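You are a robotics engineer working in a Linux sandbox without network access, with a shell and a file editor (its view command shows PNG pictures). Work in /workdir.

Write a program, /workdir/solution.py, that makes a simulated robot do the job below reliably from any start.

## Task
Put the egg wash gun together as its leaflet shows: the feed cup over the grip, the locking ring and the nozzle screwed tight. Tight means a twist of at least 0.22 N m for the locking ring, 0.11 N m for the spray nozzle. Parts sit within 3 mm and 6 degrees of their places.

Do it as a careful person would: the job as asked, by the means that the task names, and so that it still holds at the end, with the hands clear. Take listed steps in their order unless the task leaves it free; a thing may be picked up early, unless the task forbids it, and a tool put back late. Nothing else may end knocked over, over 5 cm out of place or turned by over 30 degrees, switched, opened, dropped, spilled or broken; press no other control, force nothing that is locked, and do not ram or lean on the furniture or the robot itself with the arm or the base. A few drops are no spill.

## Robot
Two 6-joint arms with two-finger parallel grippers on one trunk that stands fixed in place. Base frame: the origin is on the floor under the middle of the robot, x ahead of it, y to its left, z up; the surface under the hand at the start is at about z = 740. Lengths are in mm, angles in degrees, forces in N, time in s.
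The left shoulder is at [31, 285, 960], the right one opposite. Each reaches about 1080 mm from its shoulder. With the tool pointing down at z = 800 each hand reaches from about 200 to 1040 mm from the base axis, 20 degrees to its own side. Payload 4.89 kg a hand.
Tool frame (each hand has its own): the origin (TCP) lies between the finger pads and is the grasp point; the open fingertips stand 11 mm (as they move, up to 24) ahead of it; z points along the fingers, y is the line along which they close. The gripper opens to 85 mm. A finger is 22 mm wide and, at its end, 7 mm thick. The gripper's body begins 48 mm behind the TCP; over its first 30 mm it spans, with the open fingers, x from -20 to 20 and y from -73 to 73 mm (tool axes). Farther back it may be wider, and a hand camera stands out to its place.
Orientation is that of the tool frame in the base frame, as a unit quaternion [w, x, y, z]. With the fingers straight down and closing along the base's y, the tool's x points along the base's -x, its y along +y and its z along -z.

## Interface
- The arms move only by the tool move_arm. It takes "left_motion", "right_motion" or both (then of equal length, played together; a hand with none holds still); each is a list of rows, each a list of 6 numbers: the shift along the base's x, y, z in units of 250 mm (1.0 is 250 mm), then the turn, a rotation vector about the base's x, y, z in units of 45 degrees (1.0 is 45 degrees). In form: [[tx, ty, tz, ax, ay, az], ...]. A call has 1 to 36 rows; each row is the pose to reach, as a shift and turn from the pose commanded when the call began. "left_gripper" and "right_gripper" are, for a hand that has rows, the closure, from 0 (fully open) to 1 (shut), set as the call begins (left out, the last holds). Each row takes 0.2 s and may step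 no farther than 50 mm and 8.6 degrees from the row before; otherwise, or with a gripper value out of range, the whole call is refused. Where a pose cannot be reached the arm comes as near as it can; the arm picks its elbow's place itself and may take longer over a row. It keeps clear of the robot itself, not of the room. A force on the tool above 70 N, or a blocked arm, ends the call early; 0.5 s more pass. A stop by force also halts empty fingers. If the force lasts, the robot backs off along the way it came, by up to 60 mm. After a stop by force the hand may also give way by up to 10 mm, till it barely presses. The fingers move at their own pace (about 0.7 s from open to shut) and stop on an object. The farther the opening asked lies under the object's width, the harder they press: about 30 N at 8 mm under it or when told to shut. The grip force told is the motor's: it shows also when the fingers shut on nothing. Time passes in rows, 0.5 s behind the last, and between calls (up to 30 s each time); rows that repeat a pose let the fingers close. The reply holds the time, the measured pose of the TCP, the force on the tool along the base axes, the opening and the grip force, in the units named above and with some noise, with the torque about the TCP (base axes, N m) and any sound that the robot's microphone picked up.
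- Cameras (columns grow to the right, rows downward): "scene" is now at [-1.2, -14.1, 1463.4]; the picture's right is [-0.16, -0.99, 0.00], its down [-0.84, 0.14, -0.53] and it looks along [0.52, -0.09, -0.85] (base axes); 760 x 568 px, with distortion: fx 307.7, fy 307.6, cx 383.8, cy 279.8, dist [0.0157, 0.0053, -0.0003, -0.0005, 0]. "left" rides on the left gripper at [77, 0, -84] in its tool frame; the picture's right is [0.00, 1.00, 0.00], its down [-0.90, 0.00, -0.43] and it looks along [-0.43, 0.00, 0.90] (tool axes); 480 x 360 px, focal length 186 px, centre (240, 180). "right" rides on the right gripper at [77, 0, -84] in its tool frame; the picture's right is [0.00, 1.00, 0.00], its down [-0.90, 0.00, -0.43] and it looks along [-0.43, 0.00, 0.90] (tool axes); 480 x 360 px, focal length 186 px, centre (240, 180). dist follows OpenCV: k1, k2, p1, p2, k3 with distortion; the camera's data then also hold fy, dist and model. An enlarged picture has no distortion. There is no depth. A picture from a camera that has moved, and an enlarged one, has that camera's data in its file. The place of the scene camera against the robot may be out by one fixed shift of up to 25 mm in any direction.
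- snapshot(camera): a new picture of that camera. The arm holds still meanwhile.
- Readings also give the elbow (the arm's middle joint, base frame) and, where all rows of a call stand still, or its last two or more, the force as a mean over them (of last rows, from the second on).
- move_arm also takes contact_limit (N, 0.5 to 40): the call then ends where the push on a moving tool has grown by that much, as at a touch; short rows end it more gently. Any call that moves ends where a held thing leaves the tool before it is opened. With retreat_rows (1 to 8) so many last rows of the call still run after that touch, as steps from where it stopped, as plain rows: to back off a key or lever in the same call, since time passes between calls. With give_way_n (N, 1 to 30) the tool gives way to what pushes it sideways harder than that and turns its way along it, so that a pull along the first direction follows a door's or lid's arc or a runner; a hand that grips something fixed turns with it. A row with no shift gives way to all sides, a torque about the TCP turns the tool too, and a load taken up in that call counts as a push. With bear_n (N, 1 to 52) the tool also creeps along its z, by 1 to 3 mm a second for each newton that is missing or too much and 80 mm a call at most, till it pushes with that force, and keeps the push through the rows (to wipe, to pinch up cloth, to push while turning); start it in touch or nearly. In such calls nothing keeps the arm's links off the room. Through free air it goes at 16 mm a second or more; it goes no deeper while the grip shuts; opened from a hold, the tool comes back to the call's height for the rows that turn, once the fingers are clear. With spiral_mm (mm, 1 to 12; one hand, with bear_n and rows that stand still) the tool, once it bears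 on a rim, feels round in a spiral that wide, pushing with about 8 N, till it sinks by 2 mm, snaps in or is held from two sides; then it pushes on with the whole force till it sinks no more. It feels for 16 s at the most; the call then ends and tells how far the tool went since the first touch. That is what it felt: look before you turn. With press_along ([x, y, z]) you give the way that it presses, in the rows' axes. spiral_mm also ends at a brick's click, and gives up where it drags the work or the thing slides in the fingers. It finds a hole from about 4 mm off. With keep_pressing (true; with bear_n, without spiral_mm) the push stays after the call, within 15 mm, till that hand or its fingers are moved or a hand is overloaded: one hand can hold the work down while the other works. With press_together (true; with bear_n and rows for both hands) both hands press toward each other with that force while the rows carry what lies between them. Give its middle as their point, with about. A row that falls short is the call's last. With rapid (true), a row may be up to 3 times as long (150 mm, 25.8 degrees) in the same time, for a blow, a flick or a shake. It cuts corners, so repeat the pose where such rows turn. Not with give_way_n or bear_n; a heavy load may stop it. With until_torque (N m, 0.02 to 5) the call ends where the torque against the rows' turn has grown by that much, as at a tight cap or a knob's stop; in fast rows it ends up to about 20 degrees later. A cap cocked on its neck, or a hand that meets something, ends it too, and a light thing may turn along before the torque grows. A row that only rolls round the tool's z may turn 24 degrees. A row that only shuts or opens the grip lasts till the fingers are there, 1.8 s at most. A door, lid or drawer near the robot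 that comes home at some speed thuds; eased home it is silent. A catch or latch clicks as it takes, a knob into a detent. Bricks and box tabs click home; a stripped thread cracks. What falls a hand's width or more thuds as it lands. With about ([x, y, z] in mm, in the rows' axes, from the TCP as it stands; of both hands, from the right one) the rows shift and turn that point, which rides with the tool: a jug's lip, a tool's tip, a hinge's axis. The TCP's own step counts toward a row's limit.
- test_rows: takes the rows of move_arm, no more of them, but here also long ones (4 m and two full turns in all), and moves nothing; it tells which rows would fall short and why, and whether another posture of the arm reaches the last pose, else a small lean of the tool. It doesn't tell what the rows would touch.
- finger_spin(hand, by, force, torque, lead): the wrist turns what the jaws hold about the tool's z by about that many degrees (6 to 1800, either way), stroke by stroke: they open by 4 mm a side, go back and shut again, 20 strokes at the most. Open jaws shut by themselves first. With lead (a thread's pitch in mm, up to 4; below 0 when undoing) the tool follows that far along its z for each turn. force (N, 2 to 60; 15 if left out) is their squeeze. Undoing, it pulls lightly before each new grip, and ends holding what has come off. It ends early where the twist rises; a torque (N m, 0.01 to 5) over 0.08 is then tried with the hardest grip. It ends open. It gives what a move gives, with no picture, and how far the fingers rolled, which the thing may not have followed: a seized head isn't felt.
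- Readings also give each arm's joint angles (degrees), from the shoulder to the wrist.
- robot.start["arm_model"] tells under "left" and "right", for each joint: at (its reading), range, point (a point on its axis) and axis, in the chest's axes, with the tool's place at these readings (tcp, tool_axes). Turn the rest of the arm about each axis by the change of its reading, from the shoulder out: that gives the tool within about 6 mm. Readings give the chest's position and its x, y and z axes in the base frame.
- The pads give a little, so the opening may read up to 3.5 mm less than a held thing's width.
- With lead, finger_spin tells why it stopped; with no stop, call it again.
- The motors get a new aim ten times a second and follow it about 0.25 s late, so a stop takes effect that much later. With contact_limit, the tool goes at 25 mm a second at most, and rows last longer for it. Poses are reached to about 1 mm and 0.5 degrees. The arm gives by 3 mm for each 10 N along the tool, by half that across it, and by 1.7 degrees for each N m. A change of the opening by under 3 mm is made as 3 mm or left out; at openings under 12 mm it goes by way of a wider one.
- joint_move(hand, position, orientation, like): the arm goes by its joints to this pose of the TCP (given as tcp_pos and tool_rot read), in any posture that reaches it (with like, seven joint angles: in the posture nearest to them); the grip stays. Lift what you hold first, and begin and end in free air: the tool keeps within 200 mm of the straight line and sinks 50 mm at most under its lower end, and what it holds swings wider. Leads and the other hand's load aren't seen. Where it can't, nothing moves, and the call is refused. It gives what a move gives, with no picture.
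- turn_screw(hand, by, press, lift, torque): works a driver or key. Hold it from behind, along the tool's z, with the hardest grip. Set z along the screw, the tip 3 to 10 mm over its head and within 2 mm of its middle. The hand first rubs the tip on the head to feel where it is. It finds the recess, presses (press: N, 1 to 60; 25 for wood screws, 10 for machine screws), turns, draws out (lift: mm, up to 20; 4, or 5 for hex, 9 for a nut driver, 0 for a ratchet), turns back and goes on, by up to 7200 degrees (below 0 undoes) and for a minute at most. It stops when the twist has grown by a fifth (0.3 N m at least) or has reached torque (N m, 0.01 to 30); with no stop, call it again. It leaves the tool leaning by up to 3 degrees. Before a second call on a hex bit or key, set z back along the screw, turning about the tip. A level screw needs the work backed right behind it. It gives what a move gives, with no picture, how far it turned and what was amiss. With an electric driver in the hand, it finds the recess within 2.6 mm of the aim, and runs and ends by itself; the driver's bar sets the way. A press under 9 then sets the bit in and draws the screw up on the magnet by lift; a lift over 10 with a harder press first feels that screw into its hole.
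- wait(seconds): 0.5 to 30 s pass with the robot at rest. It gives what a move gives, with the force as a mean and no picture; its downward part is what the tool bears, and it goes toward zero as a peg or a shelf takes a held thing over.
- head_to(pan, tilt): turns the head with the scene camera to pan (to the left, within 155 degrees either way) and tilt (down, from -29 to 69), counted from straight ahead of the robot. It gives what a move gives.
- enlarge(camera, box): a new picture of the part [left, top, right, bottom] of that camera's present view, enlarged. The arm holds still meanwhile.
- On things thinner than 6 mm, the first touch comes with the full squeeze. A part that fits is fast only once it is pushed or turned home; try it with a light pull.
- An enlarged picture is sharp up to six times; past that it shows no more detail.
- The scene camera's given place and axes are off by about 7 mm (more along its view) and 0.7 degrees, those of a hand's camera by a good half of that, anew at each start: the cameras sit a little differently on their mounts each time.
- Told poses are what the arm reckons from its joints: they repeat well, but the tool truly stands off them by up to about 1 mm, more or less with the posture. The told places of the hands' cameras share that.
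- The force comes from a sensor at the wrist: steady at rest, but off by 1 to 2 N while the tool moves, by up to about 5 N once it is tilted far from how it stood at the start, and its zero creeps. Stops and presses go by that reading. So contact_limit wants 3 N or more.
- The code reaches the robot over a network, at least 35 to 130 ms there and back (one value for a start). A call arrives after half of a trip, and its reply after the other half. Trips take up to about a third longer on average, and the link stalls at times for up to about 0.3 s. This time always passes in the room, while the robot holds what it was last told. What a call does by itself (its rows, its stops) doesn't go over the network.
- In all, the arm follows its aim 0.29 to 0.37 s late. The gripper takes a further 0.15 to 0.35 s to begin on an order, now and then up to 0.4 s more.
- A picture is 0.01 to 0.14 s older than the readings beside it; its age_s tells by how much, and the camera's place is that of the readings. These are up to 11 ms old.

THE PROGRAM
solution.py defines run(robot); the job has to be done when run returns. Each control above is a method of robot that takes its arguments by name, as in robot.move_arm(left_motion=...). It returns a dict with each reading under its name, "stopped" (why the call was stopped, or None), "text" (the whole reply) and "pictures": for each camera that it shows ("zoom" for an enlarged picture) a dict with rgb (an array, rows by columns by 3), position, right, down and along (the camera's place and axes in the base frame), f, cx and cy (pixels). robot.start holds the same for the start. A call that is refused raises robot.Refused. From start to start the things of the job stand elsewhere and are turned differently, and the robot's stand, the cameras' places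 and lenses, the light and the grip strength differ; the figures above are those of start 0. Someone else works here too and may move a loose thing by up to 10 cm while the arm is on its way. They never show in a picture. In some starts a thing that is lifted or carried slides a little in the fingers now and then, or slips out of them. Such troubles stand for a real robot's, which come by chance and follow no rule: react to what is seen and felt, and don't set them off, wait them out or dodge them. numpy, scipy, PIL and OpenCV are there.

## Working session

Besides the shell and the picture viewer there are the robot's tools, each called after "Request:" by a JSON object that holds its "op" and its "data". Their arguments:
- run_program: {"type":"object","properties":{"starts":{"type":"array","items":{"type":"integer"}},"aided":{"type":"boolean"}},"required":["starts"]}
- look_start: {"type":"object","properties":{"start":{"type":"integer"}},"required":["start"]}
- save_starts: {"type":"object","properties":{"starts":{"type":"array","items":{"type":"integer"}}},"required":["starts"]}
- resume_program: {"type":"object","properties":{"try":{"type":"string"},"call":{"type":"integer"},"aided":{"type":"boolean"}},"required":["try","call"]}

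Start 0 reads:
time: 0.0
left_tcp_pos: [623.8, 163.8, 1038.9]
left_tool_rot: [0.0, 0.0, 1.0, 0.0]
left_ft_force: [0.0, 0.0, 0.0]
left_wrist_torque: [0.0, 0.0, 0.0]
left_opening: 85.1
left_grip_force: 0.1
left_joint angles: [11.9, 16.7, 0.0, 86.0, 102.7, 90.0, 11.9]
left_elbow: [178.0, 388.1, 1366.9]
right_tcp_pos: [490.3, -271.1, 1106.2]
right_tool_rot: [0.0, 0.0, 1.0, 0.0]
right_ft_force: [0.0, 0.0, 0.0]
right_wrist_torque: [0.0, 0.0, 0.0]
right_opening: 85.1
right_grip_force: 0.0
right_joint angles: [2.0, -7.5, 0.0, 102.4, 94.9, 90.0, 2.0]
right_elbow: [4.0, -414.9, 1381.1]
chest position: [0.0, 0.0, 959.8]
chest axes: [[1.0, 0.0, 0.0], [0.0, 1.0, 0.0], [0.0, 0.0, 1.0]]
head pan, tilt: [-9.4, 58.3]
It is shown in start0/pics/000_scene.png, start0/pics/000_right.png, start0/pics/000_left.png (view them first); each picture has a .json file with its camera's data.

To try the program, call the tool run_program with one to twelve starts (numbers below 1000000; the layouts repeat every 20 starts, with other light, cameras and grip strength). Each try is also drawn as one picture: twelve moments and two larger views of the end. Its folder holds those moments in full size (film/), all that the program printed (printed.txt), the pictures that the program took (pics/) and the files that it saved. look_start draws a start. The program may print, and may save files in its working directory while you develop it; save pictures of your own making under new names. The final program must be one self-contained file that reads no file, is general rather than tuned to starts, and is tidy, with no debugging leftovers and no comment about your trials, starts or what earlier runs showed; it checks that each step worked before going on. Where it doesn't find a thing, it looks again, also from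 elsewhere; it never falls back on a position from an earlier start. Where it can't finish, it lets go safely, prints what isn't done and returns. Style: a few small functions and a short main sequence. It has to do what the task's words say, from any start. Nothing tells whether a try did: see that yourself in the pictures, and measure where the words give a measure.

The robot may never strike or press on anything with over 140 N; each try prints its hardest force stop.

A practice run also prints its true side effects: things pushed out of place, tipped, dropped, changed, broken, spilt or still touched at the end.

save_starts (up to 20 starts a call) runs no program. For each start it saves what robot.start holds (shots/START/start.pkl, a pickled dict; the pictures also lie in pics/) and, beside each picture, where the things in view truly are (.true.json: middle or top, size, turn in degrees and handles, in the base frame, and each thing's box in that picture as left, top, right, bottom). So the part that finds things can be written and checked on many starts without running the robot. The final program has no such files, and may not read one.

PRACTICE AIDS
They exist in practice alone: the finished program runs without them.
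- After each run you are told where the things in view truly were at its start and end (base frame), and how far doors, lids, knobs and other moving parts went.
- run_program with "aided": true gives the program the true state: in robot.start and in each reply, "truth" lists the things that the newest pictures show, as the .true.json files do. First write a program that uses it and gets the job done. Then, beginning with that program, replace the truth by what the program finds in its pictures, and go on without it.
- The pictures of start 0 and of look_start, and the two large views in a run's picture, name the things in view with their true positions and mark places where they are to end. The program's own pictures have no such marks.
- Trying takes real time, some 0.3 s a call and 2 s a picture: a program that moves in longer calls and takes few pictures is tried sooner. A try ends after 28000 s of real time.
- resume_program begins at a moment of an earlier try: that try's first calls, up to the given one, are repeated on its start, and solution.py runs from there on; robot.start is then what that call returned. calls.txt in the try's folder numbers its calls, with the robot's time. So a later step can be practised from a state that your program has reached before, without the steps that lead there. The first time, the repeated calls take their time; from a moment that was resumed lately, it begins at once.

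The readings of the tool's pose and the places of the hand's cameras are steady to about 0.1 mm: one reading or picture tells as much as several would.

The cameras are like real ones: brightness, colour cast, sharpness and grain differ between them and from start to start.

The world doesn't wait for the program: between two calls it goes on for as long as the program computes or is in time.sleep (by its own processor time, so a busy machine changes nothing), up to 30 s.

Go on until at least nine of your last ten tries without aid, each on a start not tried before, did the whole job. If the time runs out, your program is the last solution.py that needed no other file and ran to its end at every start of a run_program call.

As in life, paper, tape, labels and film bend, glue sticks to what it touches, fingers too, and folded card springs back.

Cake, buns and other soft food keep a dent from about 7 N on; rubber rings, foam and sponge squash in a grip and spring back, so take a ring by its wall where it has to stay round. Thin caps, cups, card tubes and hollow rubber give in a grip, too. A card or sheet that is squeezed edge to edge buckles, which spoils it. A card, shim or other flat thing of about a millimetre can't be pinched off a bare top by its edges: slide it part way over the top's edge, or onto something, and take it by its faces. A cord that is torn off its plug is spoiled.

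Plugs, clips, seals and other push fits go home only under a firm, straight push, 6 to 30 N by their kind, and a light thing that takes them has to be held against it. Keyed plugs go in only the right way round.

```bash
cd /workdir; ls -laR . | head -50; cat start0/pics/*.json; nproc; free -g; python3 -c "import cv2, scipy, numpy; print(cv2.__version__, scipy.__version__, numpy.__version__)"; python3 --version; pip list 2>/dev/null
```

```text
.:
total 16
drwxr-xr-x  4 agent agent 4096 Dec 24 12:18 .
drwxr-xr-x 22 root  root  4096 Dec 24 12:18 ..
drwxr-xr-x  2 agent agent 4096 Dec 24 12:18 pics
drwxr-xr-x  3 agent agent 4096 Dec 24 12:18 start0

./pics:
total 8
drwxr-xr-x 2 agent agent 4096 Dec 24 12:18 .
drwxr-xr-x 4 agent agent 4096 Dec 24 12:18 ..

./start0:
total 12
drwxr-xr-x 3 agent agent 4096 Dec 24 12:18 .
drwxr-xr-x 4 agent agent 4096 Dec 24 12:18 ..
drwxr-xr-x 2 agent agent 4096 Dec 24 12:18 pics

./start0/pics:
total 1184
drwxr-xr-x 2 agent agent   4096 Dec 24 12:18 .
drwxr-xr-x 3 agent agent   4096 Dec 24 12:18 ..
-rw-r--r-- 1 agent agent    195 Jan  1  1970 000_left.json
-rw-r--r-- 1 agent agent 233490 Jan  1  1970 000_left.png
-rw-r--r-- 1 agent agent    193 Jan  1  1970 000_right.json
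-rw-r--r-- 1 agent agent 276350 Jan  1  1970 000_right.png
-rw-r--r-- 1 agent agent    275 Jan  1  1970 000_scene.json
-rw-r--r-- 1 agent agent 675671 Jan  1  1970 000_scene.png
{"position": [547.2, 164.1, 1124.1], "right": [-0.0004, 1.0, -0.0011], "down": [0.9018, 0.0009, 0.4322], "along": [0.4322, -0.0007, -0.9018], "f": 186.0, "cx": 240.0, "cy": 180.0, "age_s": 0.046}{"position": [414.5, -271.5, 1190.2], "right": [-0.0011, 1.0, -0.0004], "down": [0.9019, 0.0012, 0.432], "along": [0.432, 0.0002, -0.9019], "f": 186.0, "cx": 240.0, "cy": 180.0, "age_s": 0.034}{"position": [-1.2, -14.1, 1463.4], "right": [-0.1639, -0.9865, 0.0], "down": [-0.8393, 0.1394, -0.5255], "along": [0.5184, -0.0861, -0.8508], "f": 307.7, "cx": 383.8, "cy": 279.8, "fy": 307.6, "dist": [0.0157, 0.0053, -0.0003, -0.0005, 0], "model": "radial", "age_s": 0.053}2
               total        used        free      shared  buff/cache   available
Mem:               3           0           3           0           0           3
Swap:              0           0           0
4.12.0 1.16.1 2.3.5
Python 3.13.15
```

View /workdir/start0/pics/000_scene.png

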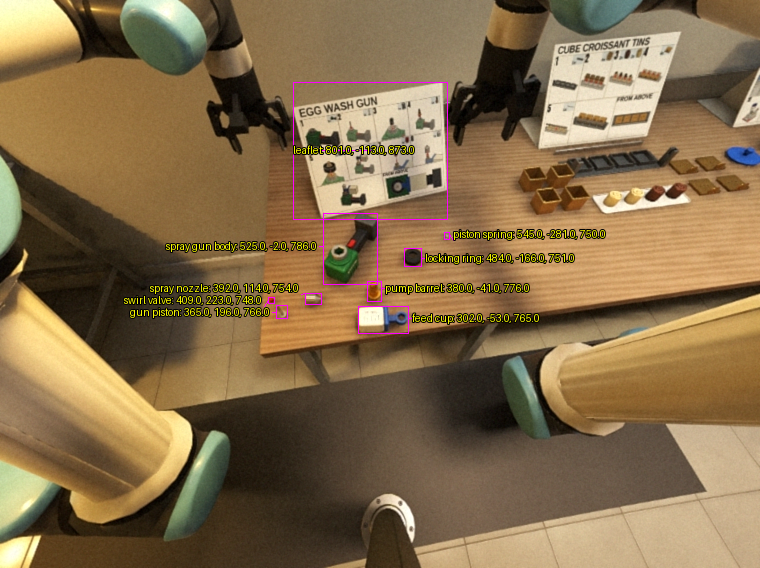

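View /workdir/start0/pics/000_right.png

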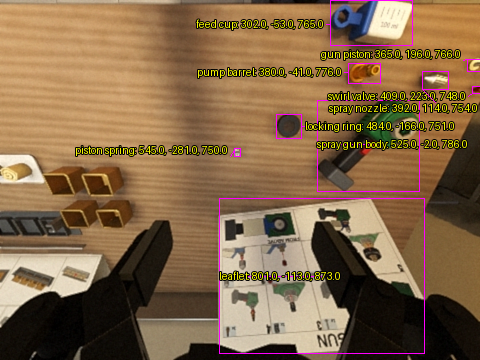

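View /workdir/start0/pics/000_left.png

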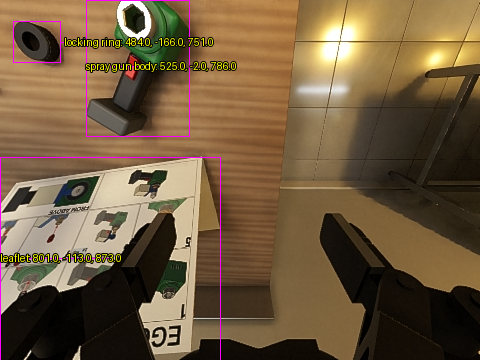

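Request:
{"op": "save_starts", "data": {"starts": [0,1,2,3,4,5,6,7,8,9,10,11,12,13,14,15,16,17,18,19]}}

```text
shots/0: start.pkl, pics/000_scene.true.json, pics/000_right.true.json, pics/000_left.true.json
shots/1: start.pkl, pics/000_scene.true.json, pics/000_right.true.json, pics/000_left.true.json
shots/2: start.pkl, pics/000_scene.true.json, pics/000_right.true.json, pics/000_left.true.json
shots/3: start.pkl, pics/000_scene.true.json, pics/000_right.true.json, pics/000_left.true.json
shots/4: start.pkl, pics/000_scene.true.json, pics/000_right.true.json, pics/000_left.true.json
shots/5: start.pkl, pics/000_scene.true.json, pics/000_right.true.json, pics/000_left.true.json
shots/6: start.pkl, pics/000_scene.true.json, pics/000_right.true.json, pics/000_left.true.json
shots/7: start.pkl, pics/000_scene.true.json, pics/000_right.true.json, pics/000_left.true.json
shots/8: start.pkl, pics/000_scene.true.json, pics/000_right.true.json, pics/000_left.true.json
shots/9: start.pkl, pics/000_scene.true.json, pics/000_right.true.json, pics/000_left.true.json
shots/10: start.pkl, pics/000_scene.true.json, pics/000_right.true.json, pics/000_left.true.json
shots/11: start.pkl, pics/000_scene.true.json, pics/000_right.true.json, pics/000_left.true.json
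shots/12: start.pkl, pics/000_scene.true.json, pics/000_right.true.json, pics/000_left.true.json
shots/13: start.pkl, pics/000_scene.true.json, pics/000_right.true.json, pics/000_left.true.json
shots/14: start.pkl, pics/000_scene.true.json, pics/000_right.true.json, pics/000_left.true.json
shots/15: start.pkl, pics/000_scene.true.json, pics/000_right.true.json, pics/000_left.true.json
shots/16: start.pkl, pics/000_scene.true.json, pics/000_right.true.json, pics/000_left.true.json
shots/17: start.pkl, pics/000_scene.true.json, pics/000_right.true.json, pics/000_left.true.json
shots/18: start.pkl, pics/000_scene.true.json, pics/000_right.true.json, pics/000_left.true.json
shots/19: start.pkl, pics/000_scene.true.json, pics/000_right.true.json, pics/000_left.true.json
```

```bash
cd /workdir; cat > solution.py <<'E'
import numpy as np, pickle
from PIL import Image
def run(robot):
    s=robot.start
    print({k:(v if k not in('pictures',) else list(v)) for k,v in s.items()})
    r=robot.enlarge(camera='scene', box=[285,75,455,225])
    print(r['text'])
    print({k:(v if k!='rgb' else v.shape) for k,v in r['pictures']['zoom'].items()})
    for b in ([290,95,375,165],[365,85,450,155],[300,145,385,215],[365,135,450,205],[310,205,400,290],[345,275,425,340],[260,280,330,330],[395,225,460,275]):
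        r=robot.enlarge(camera='scene', box=b)
E
```

```text
(no output)
```

Request:
{"op": "run_program", "data": {"starts": [0], "aided": true}}

```text
start 0: the program ran to its end; ended at 1 s after 9 calls; force stops 0; side effects: none; picture: runs/002_start0/film.png
truly, at the start (base frame, mm): spray gun body middle [525.0, -2.0, 786.0], turned -35.0 degrees; gun piston middle [365.0, 196.0, 766.0], turned -56.0 degrees; piston spring middle [545.0, -281.0, 750.0], turned -166.0 degrees; pump barrel middle [380.0, -41.0, 776.0], turned -70.0 degrees; feed cup middle [302.0, -53.0, 765.0], turned 84.0 degrees; swirl valve middle [409.0, 223.0, 748.0], turned 9.0 degrees; locking ring middle [484.0, -166.0, 751.0], turned -179.0 degrees; spray nozzle middle [392.0, 114.0, 754.0], turned -101.0 degrees; leaflet middle [801.0, -113.0, 873.0], turned -82.0 degrees
truly, at the end (base frame, mm): spray gun body middle [525.0, -2.0, 786.0], turned -35.0 degrees; gun piston middle [365.0, 196.0, 766.0], turned -56.0 degrees; piston spring middle [545.0, -281.0, 750.0], turned -166.0 degrees; pump barrel middle [380.0, -41.0, 776.0], turned -70.0 degrees; feed cup middle [302.0, -53.0, 765.0], turned 84.0 degrees; swirl valve middle [409.0, 223.0, 748.0], turned 9.0 degrees; locking ring middle [484.0, -166.0, 751.0], turned -179.0 degrees; spray nozzle middle [392.0, 114.0, 754.0], turned -101.0 degrees; leaflet middle [801.0, -113.0, 873.0], turned -82.0 degrees
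'foot_top_z': [740.0, 812.0]}, {'name': 'feed cup', 'centre': [302.0, -53.0, 765.0], 'size': [119.0, 50.0, 50.0], 'yaw': 84.0, 'tilt': 0, 'foot_top_z': [740.0, 790.0]}, {'name': 'swirl valve', 'centre': [409.0, 223.0, 748.0], 'size': [13.0, 13.0, 17.0], 'yaw': 9.0, 'tilt': 0, 'foot_top_z': [740.0, 757.0]}, {'name': 'locking ring', 'centre': [484.0, -166.0, 751.0], 'size': [50.0, 50.0, 22.0], 'yaw': -179.0, 'tilt': 0, 'foot_top_z': [740.0, 761.0]}, {'name': 'spray nozzle', 'centre': [392.0, 114.0, 754.0], 'size': [28.0, 28.0, 36.0], 'yaw': -101.0, 'tilt': 90, 'foot_top_z': [740.0, 768.0]}, {'name': 'leaflet', 'centre': [801.0, -113.0, 873.0], 'size': [420.0, 193.0, 265.0], 'yaw': -82.0, 'tilt': 0, 'foot_top_z': [740.0, 1005.0]}], 'pictures': ['scene', 'right', 'left'], 'arm_model': {'left': {'at': [11.94, 16.7, 0.0, 85.99, 102.73, 89.99, 11.9], 'range': [[-170.0, 170.0], [-95.0, 112.0], [0.0, 0.0], [2.0, 164.0], [-66.0, 273.0], [-170.0, 170.0], [-175.0, 175.0]], 'point': [[60.0, 420.0, 0.0], [31.5, 285.0, 0.0], [31.5, 285.0, 0.0], [178.1, 387.9, 407.1], [552.2, 308.8, 320.9], [525.9, 184.5, 320.9], [623.8, 163.8, 221.0]], 'axis': [[0.0, 0.0, -1.0], [0.2068, 0.9784, 0.0], [0.0, 0.0, 0.0], [0.2068, 0.9784, 0.0], [-0.2068, -0.9784, 0.0], [0.9784, -0.2068, 0.0006], [-0.0005, 0.0002, 1.0]], 'slides': [False, False, False, False, False, False, False], 'tcp': [623.9, 163.8, 79.0], 'tool_axes': [[-1.0, 0.0006, -0.0005], [0.0006, 1.0, -0.0002], [0.0005, -0.0002, -1.0]]}, 'right': {'at': [1.98, -7.48, 0.0, 102.35, 94.89, 89.99, 1.97], 'range': [[-170.0, 170.0], [-95.0, 112.0], [0.0, 0.0], [2.0, 164.0], [-66.0, 273.0], [-170.0, 170.0], [-175.0, 175.0]], 'point': [[60.0, -420.0, 0.0], [55.2, -282.1, 0.0], [55.2, -282.1, 0.0], [4.5, -414.9, 421.4], [394.8, -401.4, 388.1], [390.4, -274.5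, 388.1], [490.4, -271.1, 288.1]], 'axis': [[0.0, 0.0, 1.0], [-0.0345, 0.9994, 0.0], [0.0, 0.0, 0.0], [-0.0345, 0.9994, 0.0], [0.0345, -0.9994, 0.0], [-0.9994, -0.0345, -0.0002], [0.0002, 0.0002, -1.0]], 'slides': [False, False, False, False, False, False, False], 'tcp': [490.4, -271.0, 146.1], 'tool_axes': [[-1.0, 0.0, -0.0002], [0.0, 1.0, 0.0002], [0.0002, 0.0002, -1.0]]}}}
3.83 times; it has an f, cx and cy of its own
{'position': array([-1.2000e+00, -1.4100e+01,  1.4634e+03]), 'right': array([-0.1639, -0.9865,  0.    ]), 'down': array([-0.8393,  0.1395, -0.5255]), 'along': array([ 0.5184, -0.0861, -0.8508]), 'f': 1178.2, 'cx': 432.3, 'cy': 777.7, 'age_s': 0.047, 'rgb': (568, 760, 3)}
```

```bash
cd /workdir; ls -R runs/002_start0; cat runs/002_start0/printed.txt | head -c 3000; cat shots/0/pics/000_scene.true.json
```

```text
runs/002_start0:
calls.txt
film
film.png
pics
printed.txt
solution.py

runs/002_start0/film:
00_0s.png
01_0s.png
02_0s.png
03_0s.png
04_0s.png
05_0s.png
06_1s.png
07_1s.png
08_1s.png
09_1s.png
10_1s.png
11_1s.png

runs/002_start0/pics:
000_left.json
000_left.png
000_right.json
000_right.png
000_scene.json
000_scene.png
001_zoom.json
001_zoom.png
002_zoom.json
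002_zoom.png
003_zoom.json
003_zoom.png
004_zoom.json
004_zoom.png
005_zoom.json
005_zoom.png
006_zoom.json
006_zoom.png
007_zoom.json
007_zoom.png
008_zoom.json
008_zoom.png
009_zoom.json
009_zoom.png
{'stopped': None, 'text': 'time: 0.0\nleft_tcp_pos: [623.8, 163.8, 1038.9]\nleft_tool_rot: [0.0, 0.0, 1.0, 0.0]\nleft_ft_force: [0.0, 0.0, 0.0]\nleft_wrist_torque: [0.0, 0.0, 0.0]\nleft_opening: 85.1\nleft_grip_force: 0.1\nleft_joint angles: [11.9, 16.7, 0.0, 86.0, 102.7, 90.0, 11.9]\nleft_elbow: [178.0, 388.1, 1366.9]\nright_tcp_pos: [490.3, -271.1, 1106.2]\nright_tool_rot: [0.0, 0.0, 1.0, 0.0]\nright_ft_force: [0.0, 0.0, 0.0]\nright_wrist_torque: [0.0, 0.0, 0.0]\nright_opening: 85.1\nright_grip_force: 0.0\nright_joint angles: [2.0, -7.5, 0.0, 102.4, 94.9, 90.0, 2.0]\nright_elbow: [4.0, -414.9, 1381.1]\nchest position: [0.0, 0.0, 959.8]\nchest axes: [[1.0, 0.0, 0.0], [0.0, 1.0, 0.0], [0.0, 0.0, 1.0]]\nhead pan, tilt: [-9.4, 58.3]', 'time': 0.0, 'left_tcp_pos': [623.8, 163.8, 1038.9], 'left_tool_rot': [0.0, 0.0, 1.0, 0.0], 'left_ft_force': [0.0, 0.0, 0.0], 'left_wrist_torque': [0.0, 0.0, 0.0], 'left_opening': 85.1, 'left_grip_force': 0.1, 'left_joint angles': [11.9, 16.7, 0.0, 86.0, 102.7, 90.0, 11.9], 'left_elbow': [178.0, 388.1, 1366.9], 'right_tcp_pos': [490.3, -271.1, 1106.2], 'right_tool_rot': [0.0, 0.0, 1.0, 0.0], 'right_ft_force': [0.0, 0.0, 0.0], 'right_wrist_torque': [0.0, 0.0, 0.0], 'right_opening': 85.1, 'right_grip_force': 0.0, 'right_joint angles': [2.0, -7.5, 0.0, 102.4, 94.9, 90.0, 2.0], 'right_elbow': [4.0, -414.9, 1381.1], 'chest position': [0.0, 0.0, 959.8], 'chest axes': [[1.0, 0.0, 0.0], [0.0, 1.0, 0.0], [0.0, 0.0, 1.0]], 'head pan, tilt': [-9.4, 58.3], 'truth': [{'name': 'spray gun body', 'centre': [525.0, -2.0, 786.0], 'size': [196.0, 68.0, 92.0], 'yaw':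 -35.0, 'tilt': 0, 'foot_top_z': [740.0, 832.0]}, {'name': 'gun piston', 'centre': [365.0, 196.0, 766.0], 'size': [20.0, 20.0, 53.0], 'yaw': -56.0, 'tilt': 0, 'foot_top_z': [740.0, 793.0]}, {'name': 'piston spring', 'centre': [545.0, -281.0, 750.0], 'size': [15.0, 14.0, 20.0], 'yaw': -166.0, 'tilt': 0, 'foot_top_z': [740.0, 760.0]}, {'name': 'pump barrel', 'centre': [380.0, -41.0, 776.0], 'size': [34.0, 34.0, 72.0], 'yaw': -70.0, 'tilt': 0, 'foot_top_z': [740.0, 812.0]}, {'name': 'feed cup', 'centre': [302.0, -53.0, 765.0], 'size': [119.0, 50.0, 50.0], 'yaw': 84.0, 'tilt': 0, 'foot_top_z': [740.0, 790.0]}, {'name': 'swirl valve', 'centre': [409.0, 223.0, 748.0], 'size': [13.0, 13.0, 17.0], 'yaw': 9.0, 'tilt': 0, 'foot_top_z': [740.0, 757.0]}, {'name': 'locking ring', 'centre': [484.0, -166.0, 751.0], 'size': [50.0, 50.0, 22.0], 'yaw': -179.0, 'tilt': 0, 'foot_top_z': [740.0, 761.0]}, {'name': 'spray nozzle', 'centre': [392.0, 114.0, 754.0], 'size': [28.0, 28.0, 36.0], 'yaw': -101.0, 'tilt': 90, 'foot_top_z': [740.0, 768.0]}, {'name': 'leaflet', 'centre': [801.0, -113.0, 873.0], 'size': [420.0, 193.0, 265.0], 'yaw': -82.0, 'tilt': 0, 'foot_top_z': [740.0, 1005.0]}], 'pictures': ['scene', 'right', 'left'], 'arm_model': {'left': {'at': [11.94, 16.7, 0.0, 85.99, 102.73, 89.99, 11.9], 'range': [[-170.0, 170.0], [-95.0, 112.0], [0.0, 0.0], [2.0, 164.0], [-66.0, 273.0], [-170.0, 170{"time_s": 0.0, "things": [{"name": "spray gun body", "centre": [525.0, -2.0, 786.0], "size": [196.0, 68.0, 92.0], "yaw": -35.0, "tilt": 0, "foot_top_z": [740.0, 832.0], "box": [323, 213, 377, 284]}, {"name": "gun piston", "centre": [365.0, 196.0, 766.0], "size": [20.0, 20.0, 53.0], "yaw": -56.0, "tilt": 0, "foot_top_z": [740.0, 793.0], "box": [276, 305, 287, 318]}, {"name": "piston spring", "centre":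 [545.0, -281.0, 750.0], "size": [15.0, 14.0, 20.0], "yaw": -166.0, "tilt": 0, "foot_top_z": [740.0, 760.0], "box": [444, 232, 449, 239]}, {"name": "pump barrel", "centre": [380.0, -41.0, 776.0], "size": [34.0, 34.0, 72.0], "yaw": -70.0, "tilt": 0, "foot_top_z": [740.0, 812.0], "box": [367, 281, 381, 301]}, {"name": "feed cup", "centre": [302.0, -53.0, 765.0], "size": [119.0, 50.0, 50.0], "yaw": 84.0, "tilt": 0, "foot_top_z": [740.0, 790.0], "box": [358, 306, 408, 333]}, {"name": "swirl valve", "centre": [409.0, 223.0, 748.0], "size": [13.0, 13.0, 17.0], "yaw": 9.0, "tilt": 0, "foot_top_z": [740.0, 757.0], "box": [268, 297, 274, 303]}, {"name": "locking ring", "centre": [484.0, -166.0, 751.0], "size": [50.0, 50.0, 22.0], "yaw": -179.0, "tilt": 0, "foot_top_z": [740.0, 761.0], "box": [404, 248, 421, 266]}, {"name": "spray nozzle", "centre": [392.0, 114.0, 754.0], "size": [28.0, 28.0, 36.0], "yaw": -101.0, "tilt": 90, "foot_top_z": [740.0, 768.0], "box": [305, 293, 321, 304]}, {"name": "leaflet", "centre": [801.0, -113.0, 873.0], "size": [420.0, 193.0, 265.0], "yaw": -82.0, "tilt": 0, "foot_top_z": [740.0, 1005.0], "box": [293, 82, 447, 219]}]}
```

View /workdir/runs/002_start0/pics/001_zoom.png

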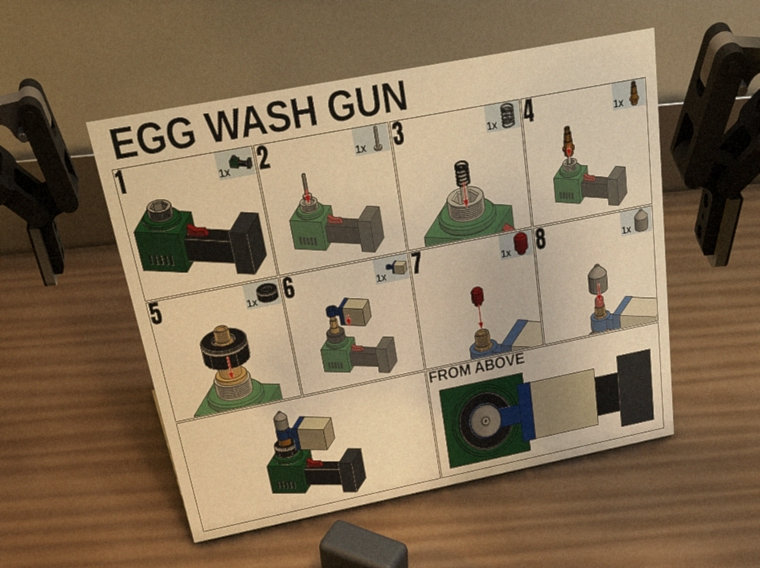

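View /workdir/runs/002_start0/pics/002_zoom.png

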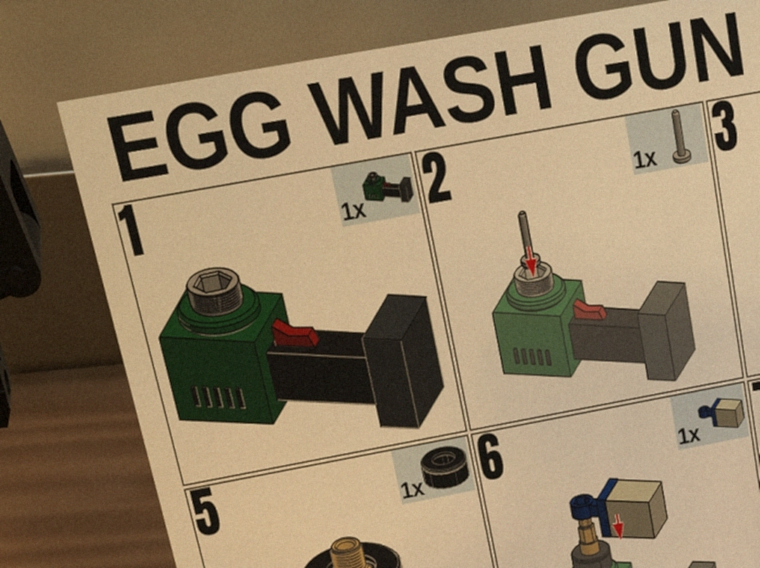

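View /workdir/runs/002_start0/film.png

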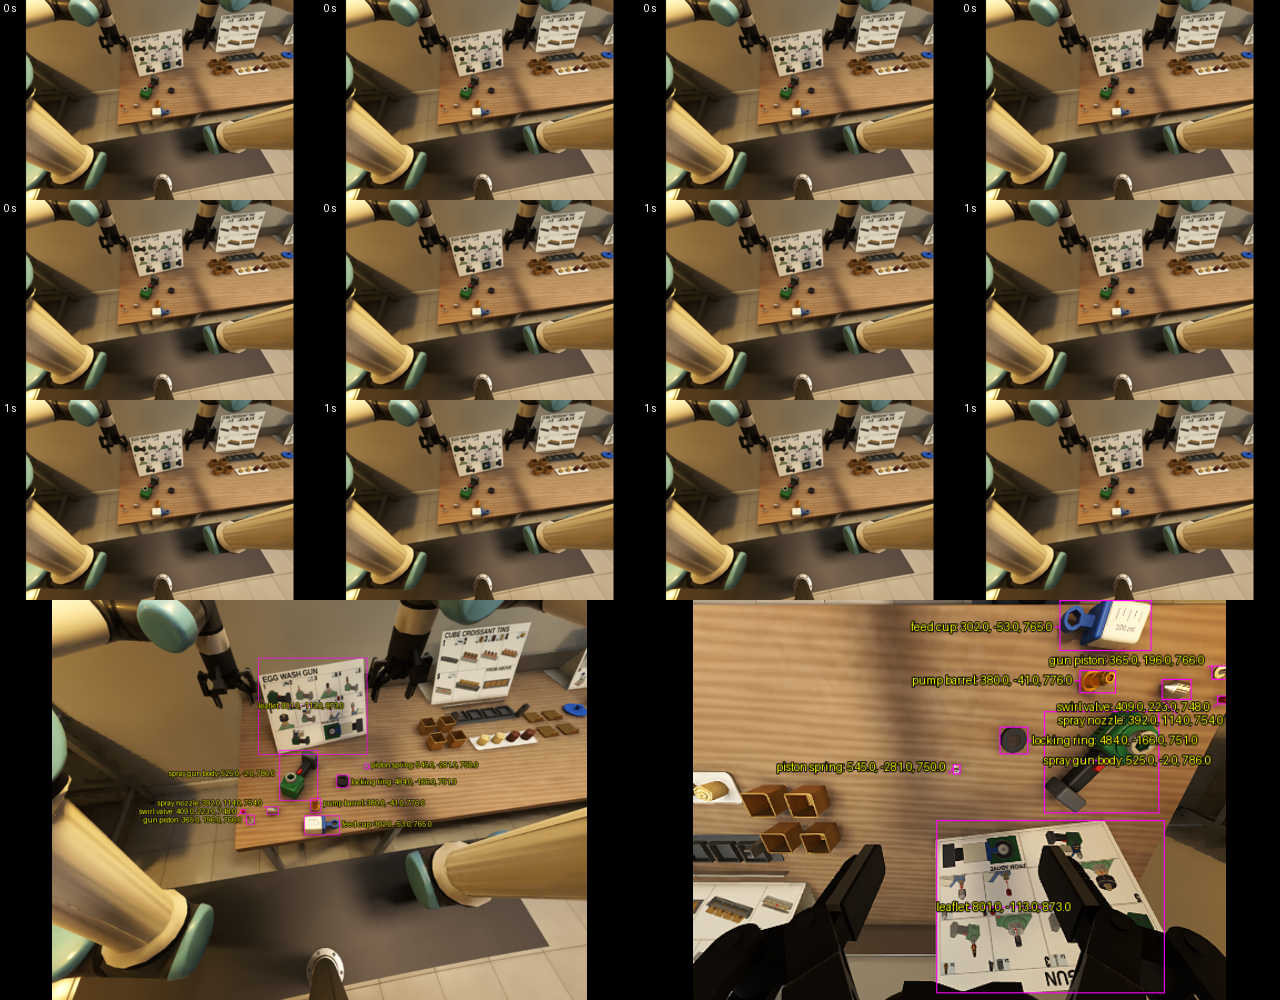

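```bash
cd /workdir; cat > mont.py <<'E'
import sys, cv2, numpy as np
# usage: mont.py out cols scale files...
out,cols,sc=sys.argv[1],int(sys.argv[2]),float(sys.argv[3])
ims=[]
for f in sys.argv[4:]:
    im=cv2.imread(f); 
    im=cv2.resize(im,None,fx=sc,fy=sc,interpolation=cv2.INTER_AREA if sc<1 else cv2.INTER_CUBIC)
    cv2.putText(im,'/'.join(f.split('/')[-3:]).replace('/pics','').replace('.png',''),(3,12),0,0.4,(0,255,255),1)
    ims.append(im)
h=max(i.shape[0] for i in ims); w=max(i.shape[1] for i in ims)
rows=(len(ims)+cols-1)//cols
M=np.zeros((rows*h,cols*w,3),np.uint8)
for k,i in enumerate(ims): M[k//cols*h:k//cols*h+i.shape[0],k%cols*w:k%cols*w+i.shape[1]]=i
cv2.imwrite(out,M)
E
P=runs/002_start0/pics; python3 mont.py /tmp/a.png 2 1 $P/003_zoom.png $P/004_zoom.png $P/005_zoom.png $P/006_zoom.png;  python3 mont.py /tmp/b.png 2 1 $P/007_zoom.png $P/008_zoom.png $P/009_zoom.png
python3 - <<'E'
import pickle, json, numpy as np
for s in range(20):
    d=pickle.load(open(f'/workdir/shots/{s}/start.pkl','rb'))
    T={}
    for c in ('scene','left','right'):
        for t in json.load(open(f'/workdir/shots/{s}/pics/000_{c}.true.json'))['things']: T[t['name']]=t
    print(s, d['left_tcp_pos'], d['right_tcp_pos'], d['text'].split('\n')[-1], d['chest position'], d['pictures']['scene']['position'], d['pictures']['scene']['f'], d['pictures']['left']['f'])
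    for n,t in T.items(): print('    ',n,[int(x) for x in t['centre']],[int(x) for x in t['size']],int(t['yaw']),t['tilt'],[int(x) for x in t['foot_top_z']]) if s<3 else None
E
```

```text
0 [623.8, 163.8, 1038.9] [490.3, -271.1, 1106.2] head pan, tilt: [-9.4, 58.3] [0.0, 0.0, 959.8] [-1.2000e+00 -1.4100e+01  1.4634e+03] 307.7 186.0
     spray gun body [525, -2, 786] [196, 68, 92] -35 0 [740, 832]
     gun piston [365, 196, 766] [20, 20, 53] -56 0 [740, 793]
     piston spring [545, -281, 750] [15, 14, 20] -166 0 [740, 760]
     pump barrel [380, -41, 776] [34, 34, 72] -70 0 [740, 812]
     feed cup [302, -53, 765] [119, 50, 50] 84 0 [740, 790]
     swirl valve [409, 223, 748] [13, 13, 17] 9 0 [740, 757]
     locking ring [484, -166, 751] [50, 50, 22] -179 0 [740, 761]
     spray nozzle [392, 114, 754] [28, 28, 36] -101 90 [740, 768]
     leaflet [801, -113, 873] [420, 193, 265] -82 0 [740, 1005]
1 [631.3, 216.4, 1102.6] [664.3, -406.5, 1016.3] head pan, tilt: [-9.3, 56.7] [0.0, -0.1, 959.9] [ 1.4000e+00 -1.4400e+01  1.4659e+03] 379.3 186.0
     spray gun body [521, -51, 786] [196, 68, 92] 10 0 [740, 832]
     gun piston [354, 16, 766] [20, 20, 53] -113 0 [740, 793]
     piston spring [613, 77, 750] [15, 14, 20] 24 0 [740, 760]
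     pump barrel [564, 165, 776] [34, 34, 72] 26 0 [740, 812]
     feed cup [429, -250, 765] [119, 50, 50] 10 0 [740, 790]
     swirl valve [378, 216, 748] [13, 13, 17] -27 0 [740, 757]
     locking ring [413, 108, 751] [50, 50, 22] -115 0 [740, 761]
     spray nozzle [533, 104, 754] [28, 28, 36] 22 90 [740, 768]
     cube tin [715, -602, 767] [59, 59, 54] -90 0 [740, 794]
     leaflet [788, -9, 873] [420, 193, 265] -86 0 [740, 1005]
     frozen plain dough roll [595, -725, 764] [37, 37, 40] -90 0 [744, 784]
2 [582.5, 138.8, 1066.9] [571.4, -373.4, 1024.1] head pan, tilt: [-6.4, 51.6] [0.1, -0.1, 960.1] [   9.5  -10.7 1473.9] 295.5 186.0
     spray gun body [620, -38, 786] [196, 68, 92] -61 0 [740, 832]
     gun piston [725, -99, 766] [20, 20, 53] -100 0 [740, 793]
     piston spring [493, -165, 750] [15, 14, 20] -62 0 [740, 760]
     pump barrel [582, 146, 776] [34, 34, 72] 70 0 [740, 812]
     feed cup [684, -242, 765] [119, 50, 50] 96 0 [740, 790]
     swirl valve [541, -181, 748] [13, 13, 17] -82 0 [740, 757]
     locking ring [472, -58, 751] [50, 50, 22] -146 0 [740, 761]
     spray nozzle [673, 180, 754] [28, 28, 36] 160 90 [740, 768]
     cube tin [715, -702, 767] [59, 59, 54] -90 0 [740, 794]
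     leaflet [888, 3, 873] [420, 193, 265] -96 0 [740, 1005]
3 [551.6, 98.2, 1048.4] [659.8, -436.0, 1090.0] head pan, tilt: [-9.4, 53.0] [-0.0, 0.1, 960.1] [   6.7  -15.4 1471.6] 324.1 186.0
4 [519.6, 210.9, 1031.8] [597.0, -259.1, 1099.2] head pan, tilt: [-0.4, 58.8] [0.1, 0.0, 960.1] [-8.0000e-01 -6.0000e-01  1.4626e+03] 332.4 186.0
5 [699.2, 331.4, 1021.3] [543.0, -284.4, 1117.0] head pan, tilt: [2.4, 51.9] [0.1, 0.0, 960.0] [   9.5    4.  1473.5] 318.5 186.0
6 [583.0, 248.5, 1102.8] [656.1, -317.1, 1036.3] head pan, tilt: [-8.1, 60.4] [-0.2, 0.1, 960.1] [  -4.2  -11.6 1460.3] 359.3 186.0
7 [524.5, 199.7, 1084.4] [639.2, -322.8, 1091.3] head pan, tilt: [-3.5, 55.1] [-0.0, 0.1, 960.1] [   4.9   -5.5 1468.3] 346.2 186.0
8 [561.9, 348.3, 1063.8] [657.9, -198.0, 1056.4] head pan, tilt: [4.2, 54.5] [0.1, 0.0, 960.1] [   5.7    6.7 1469.3] 364.8 186.0
9 [614.1, 224.7, 1094.5] [568.4, -271.2, 1108.0] head pan, tilt: [0.3, 57.1] [-0.0, -0.1, 959.8] [2.0000e+00 5.0000e-01 1.4652e+03] 362.8 186.0
10 [531.9, 177.6, 1076.7] [521.3, -205.2, 1019.3] head pan, tilt: [4.7, 59.3] [-0.1, 0.0, 960.0] [  -1.9    6.9 1461.8] 330.4 186.0
11 [481.7, 358.7, 1050.4] [553.8, -86.3, 1046.9] head pan, tilt: [-0.3, 56.3] [-0.0, -0.1, 960.1] [ 3.1000e+00 -4.0000e-01  1.4664e+03] 353.1 186.0
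12 [546.3, 125.9, 1016.1] [499.4, -357.1, 1092.6] head pan, tilt: [-8.2, 54.7] [-0.0, -0.0, 959.9] [   4.6  -13.  1468.9] 359.3 186.0
13 [533.3, 283.1, 1013.8] [593.5, -189.4, 1075.3] head pan, tilt: [3.6, 55.5] [-0.0, -0.1, 960.0] [   4.2    5.6 1467.6] 336.3 186.0
14 [638.1, 430.7, 1043.5] [534.2, -171.0, 1053.1] head pan, tilt: [0.4, 57.5] [-0.1, 0.1, 960.1] [1.2000e+00 6.0000e-01 1.4645e+03] 361.9 186.0
15 [602.8, 262.4, 1102.7] [590.1, -238.5, 1107.5] head pan, tilt: [0.0, 51.8] [0.1, -0.1, 960.0] [9.9000e+00 1.0000e-01 1.4737e+03] 289.6 186.0
16 [597.8, 169.5, 1090.4] [532.7, -312.0, 1017.4] head pan, tilt: [-2.3, 59.2] [-0.1, -0.1, 959.8] [  -1.5   -3.3 1462. ] 291.4 186.0
17 [517.7, 314.3, 1061.3] [533.0, -174.9, 1105.4] head pan, tilt: [8.4, 51.0] [0.1, 0.1, 959.9] [   9.9   14.3 1475. ] 291.9 186.0
18 [573.2, 195.6, 1016.9] [673.4, -340.8, 1066.9] head pan, tilt: [7.5, 51.5] [-0.1, -0.0, 960.1] [   9.3   12.5 1474.1] 317.2 186.0
19 [606.4, 448.3, 1077.8] [630.1, -132.3, 1065.9] head pan, tilt: [6.0, 52.8] [-0.1, 0.1, 960.0] [   7.9    9.9 1472.1] 358.7 186.0
```

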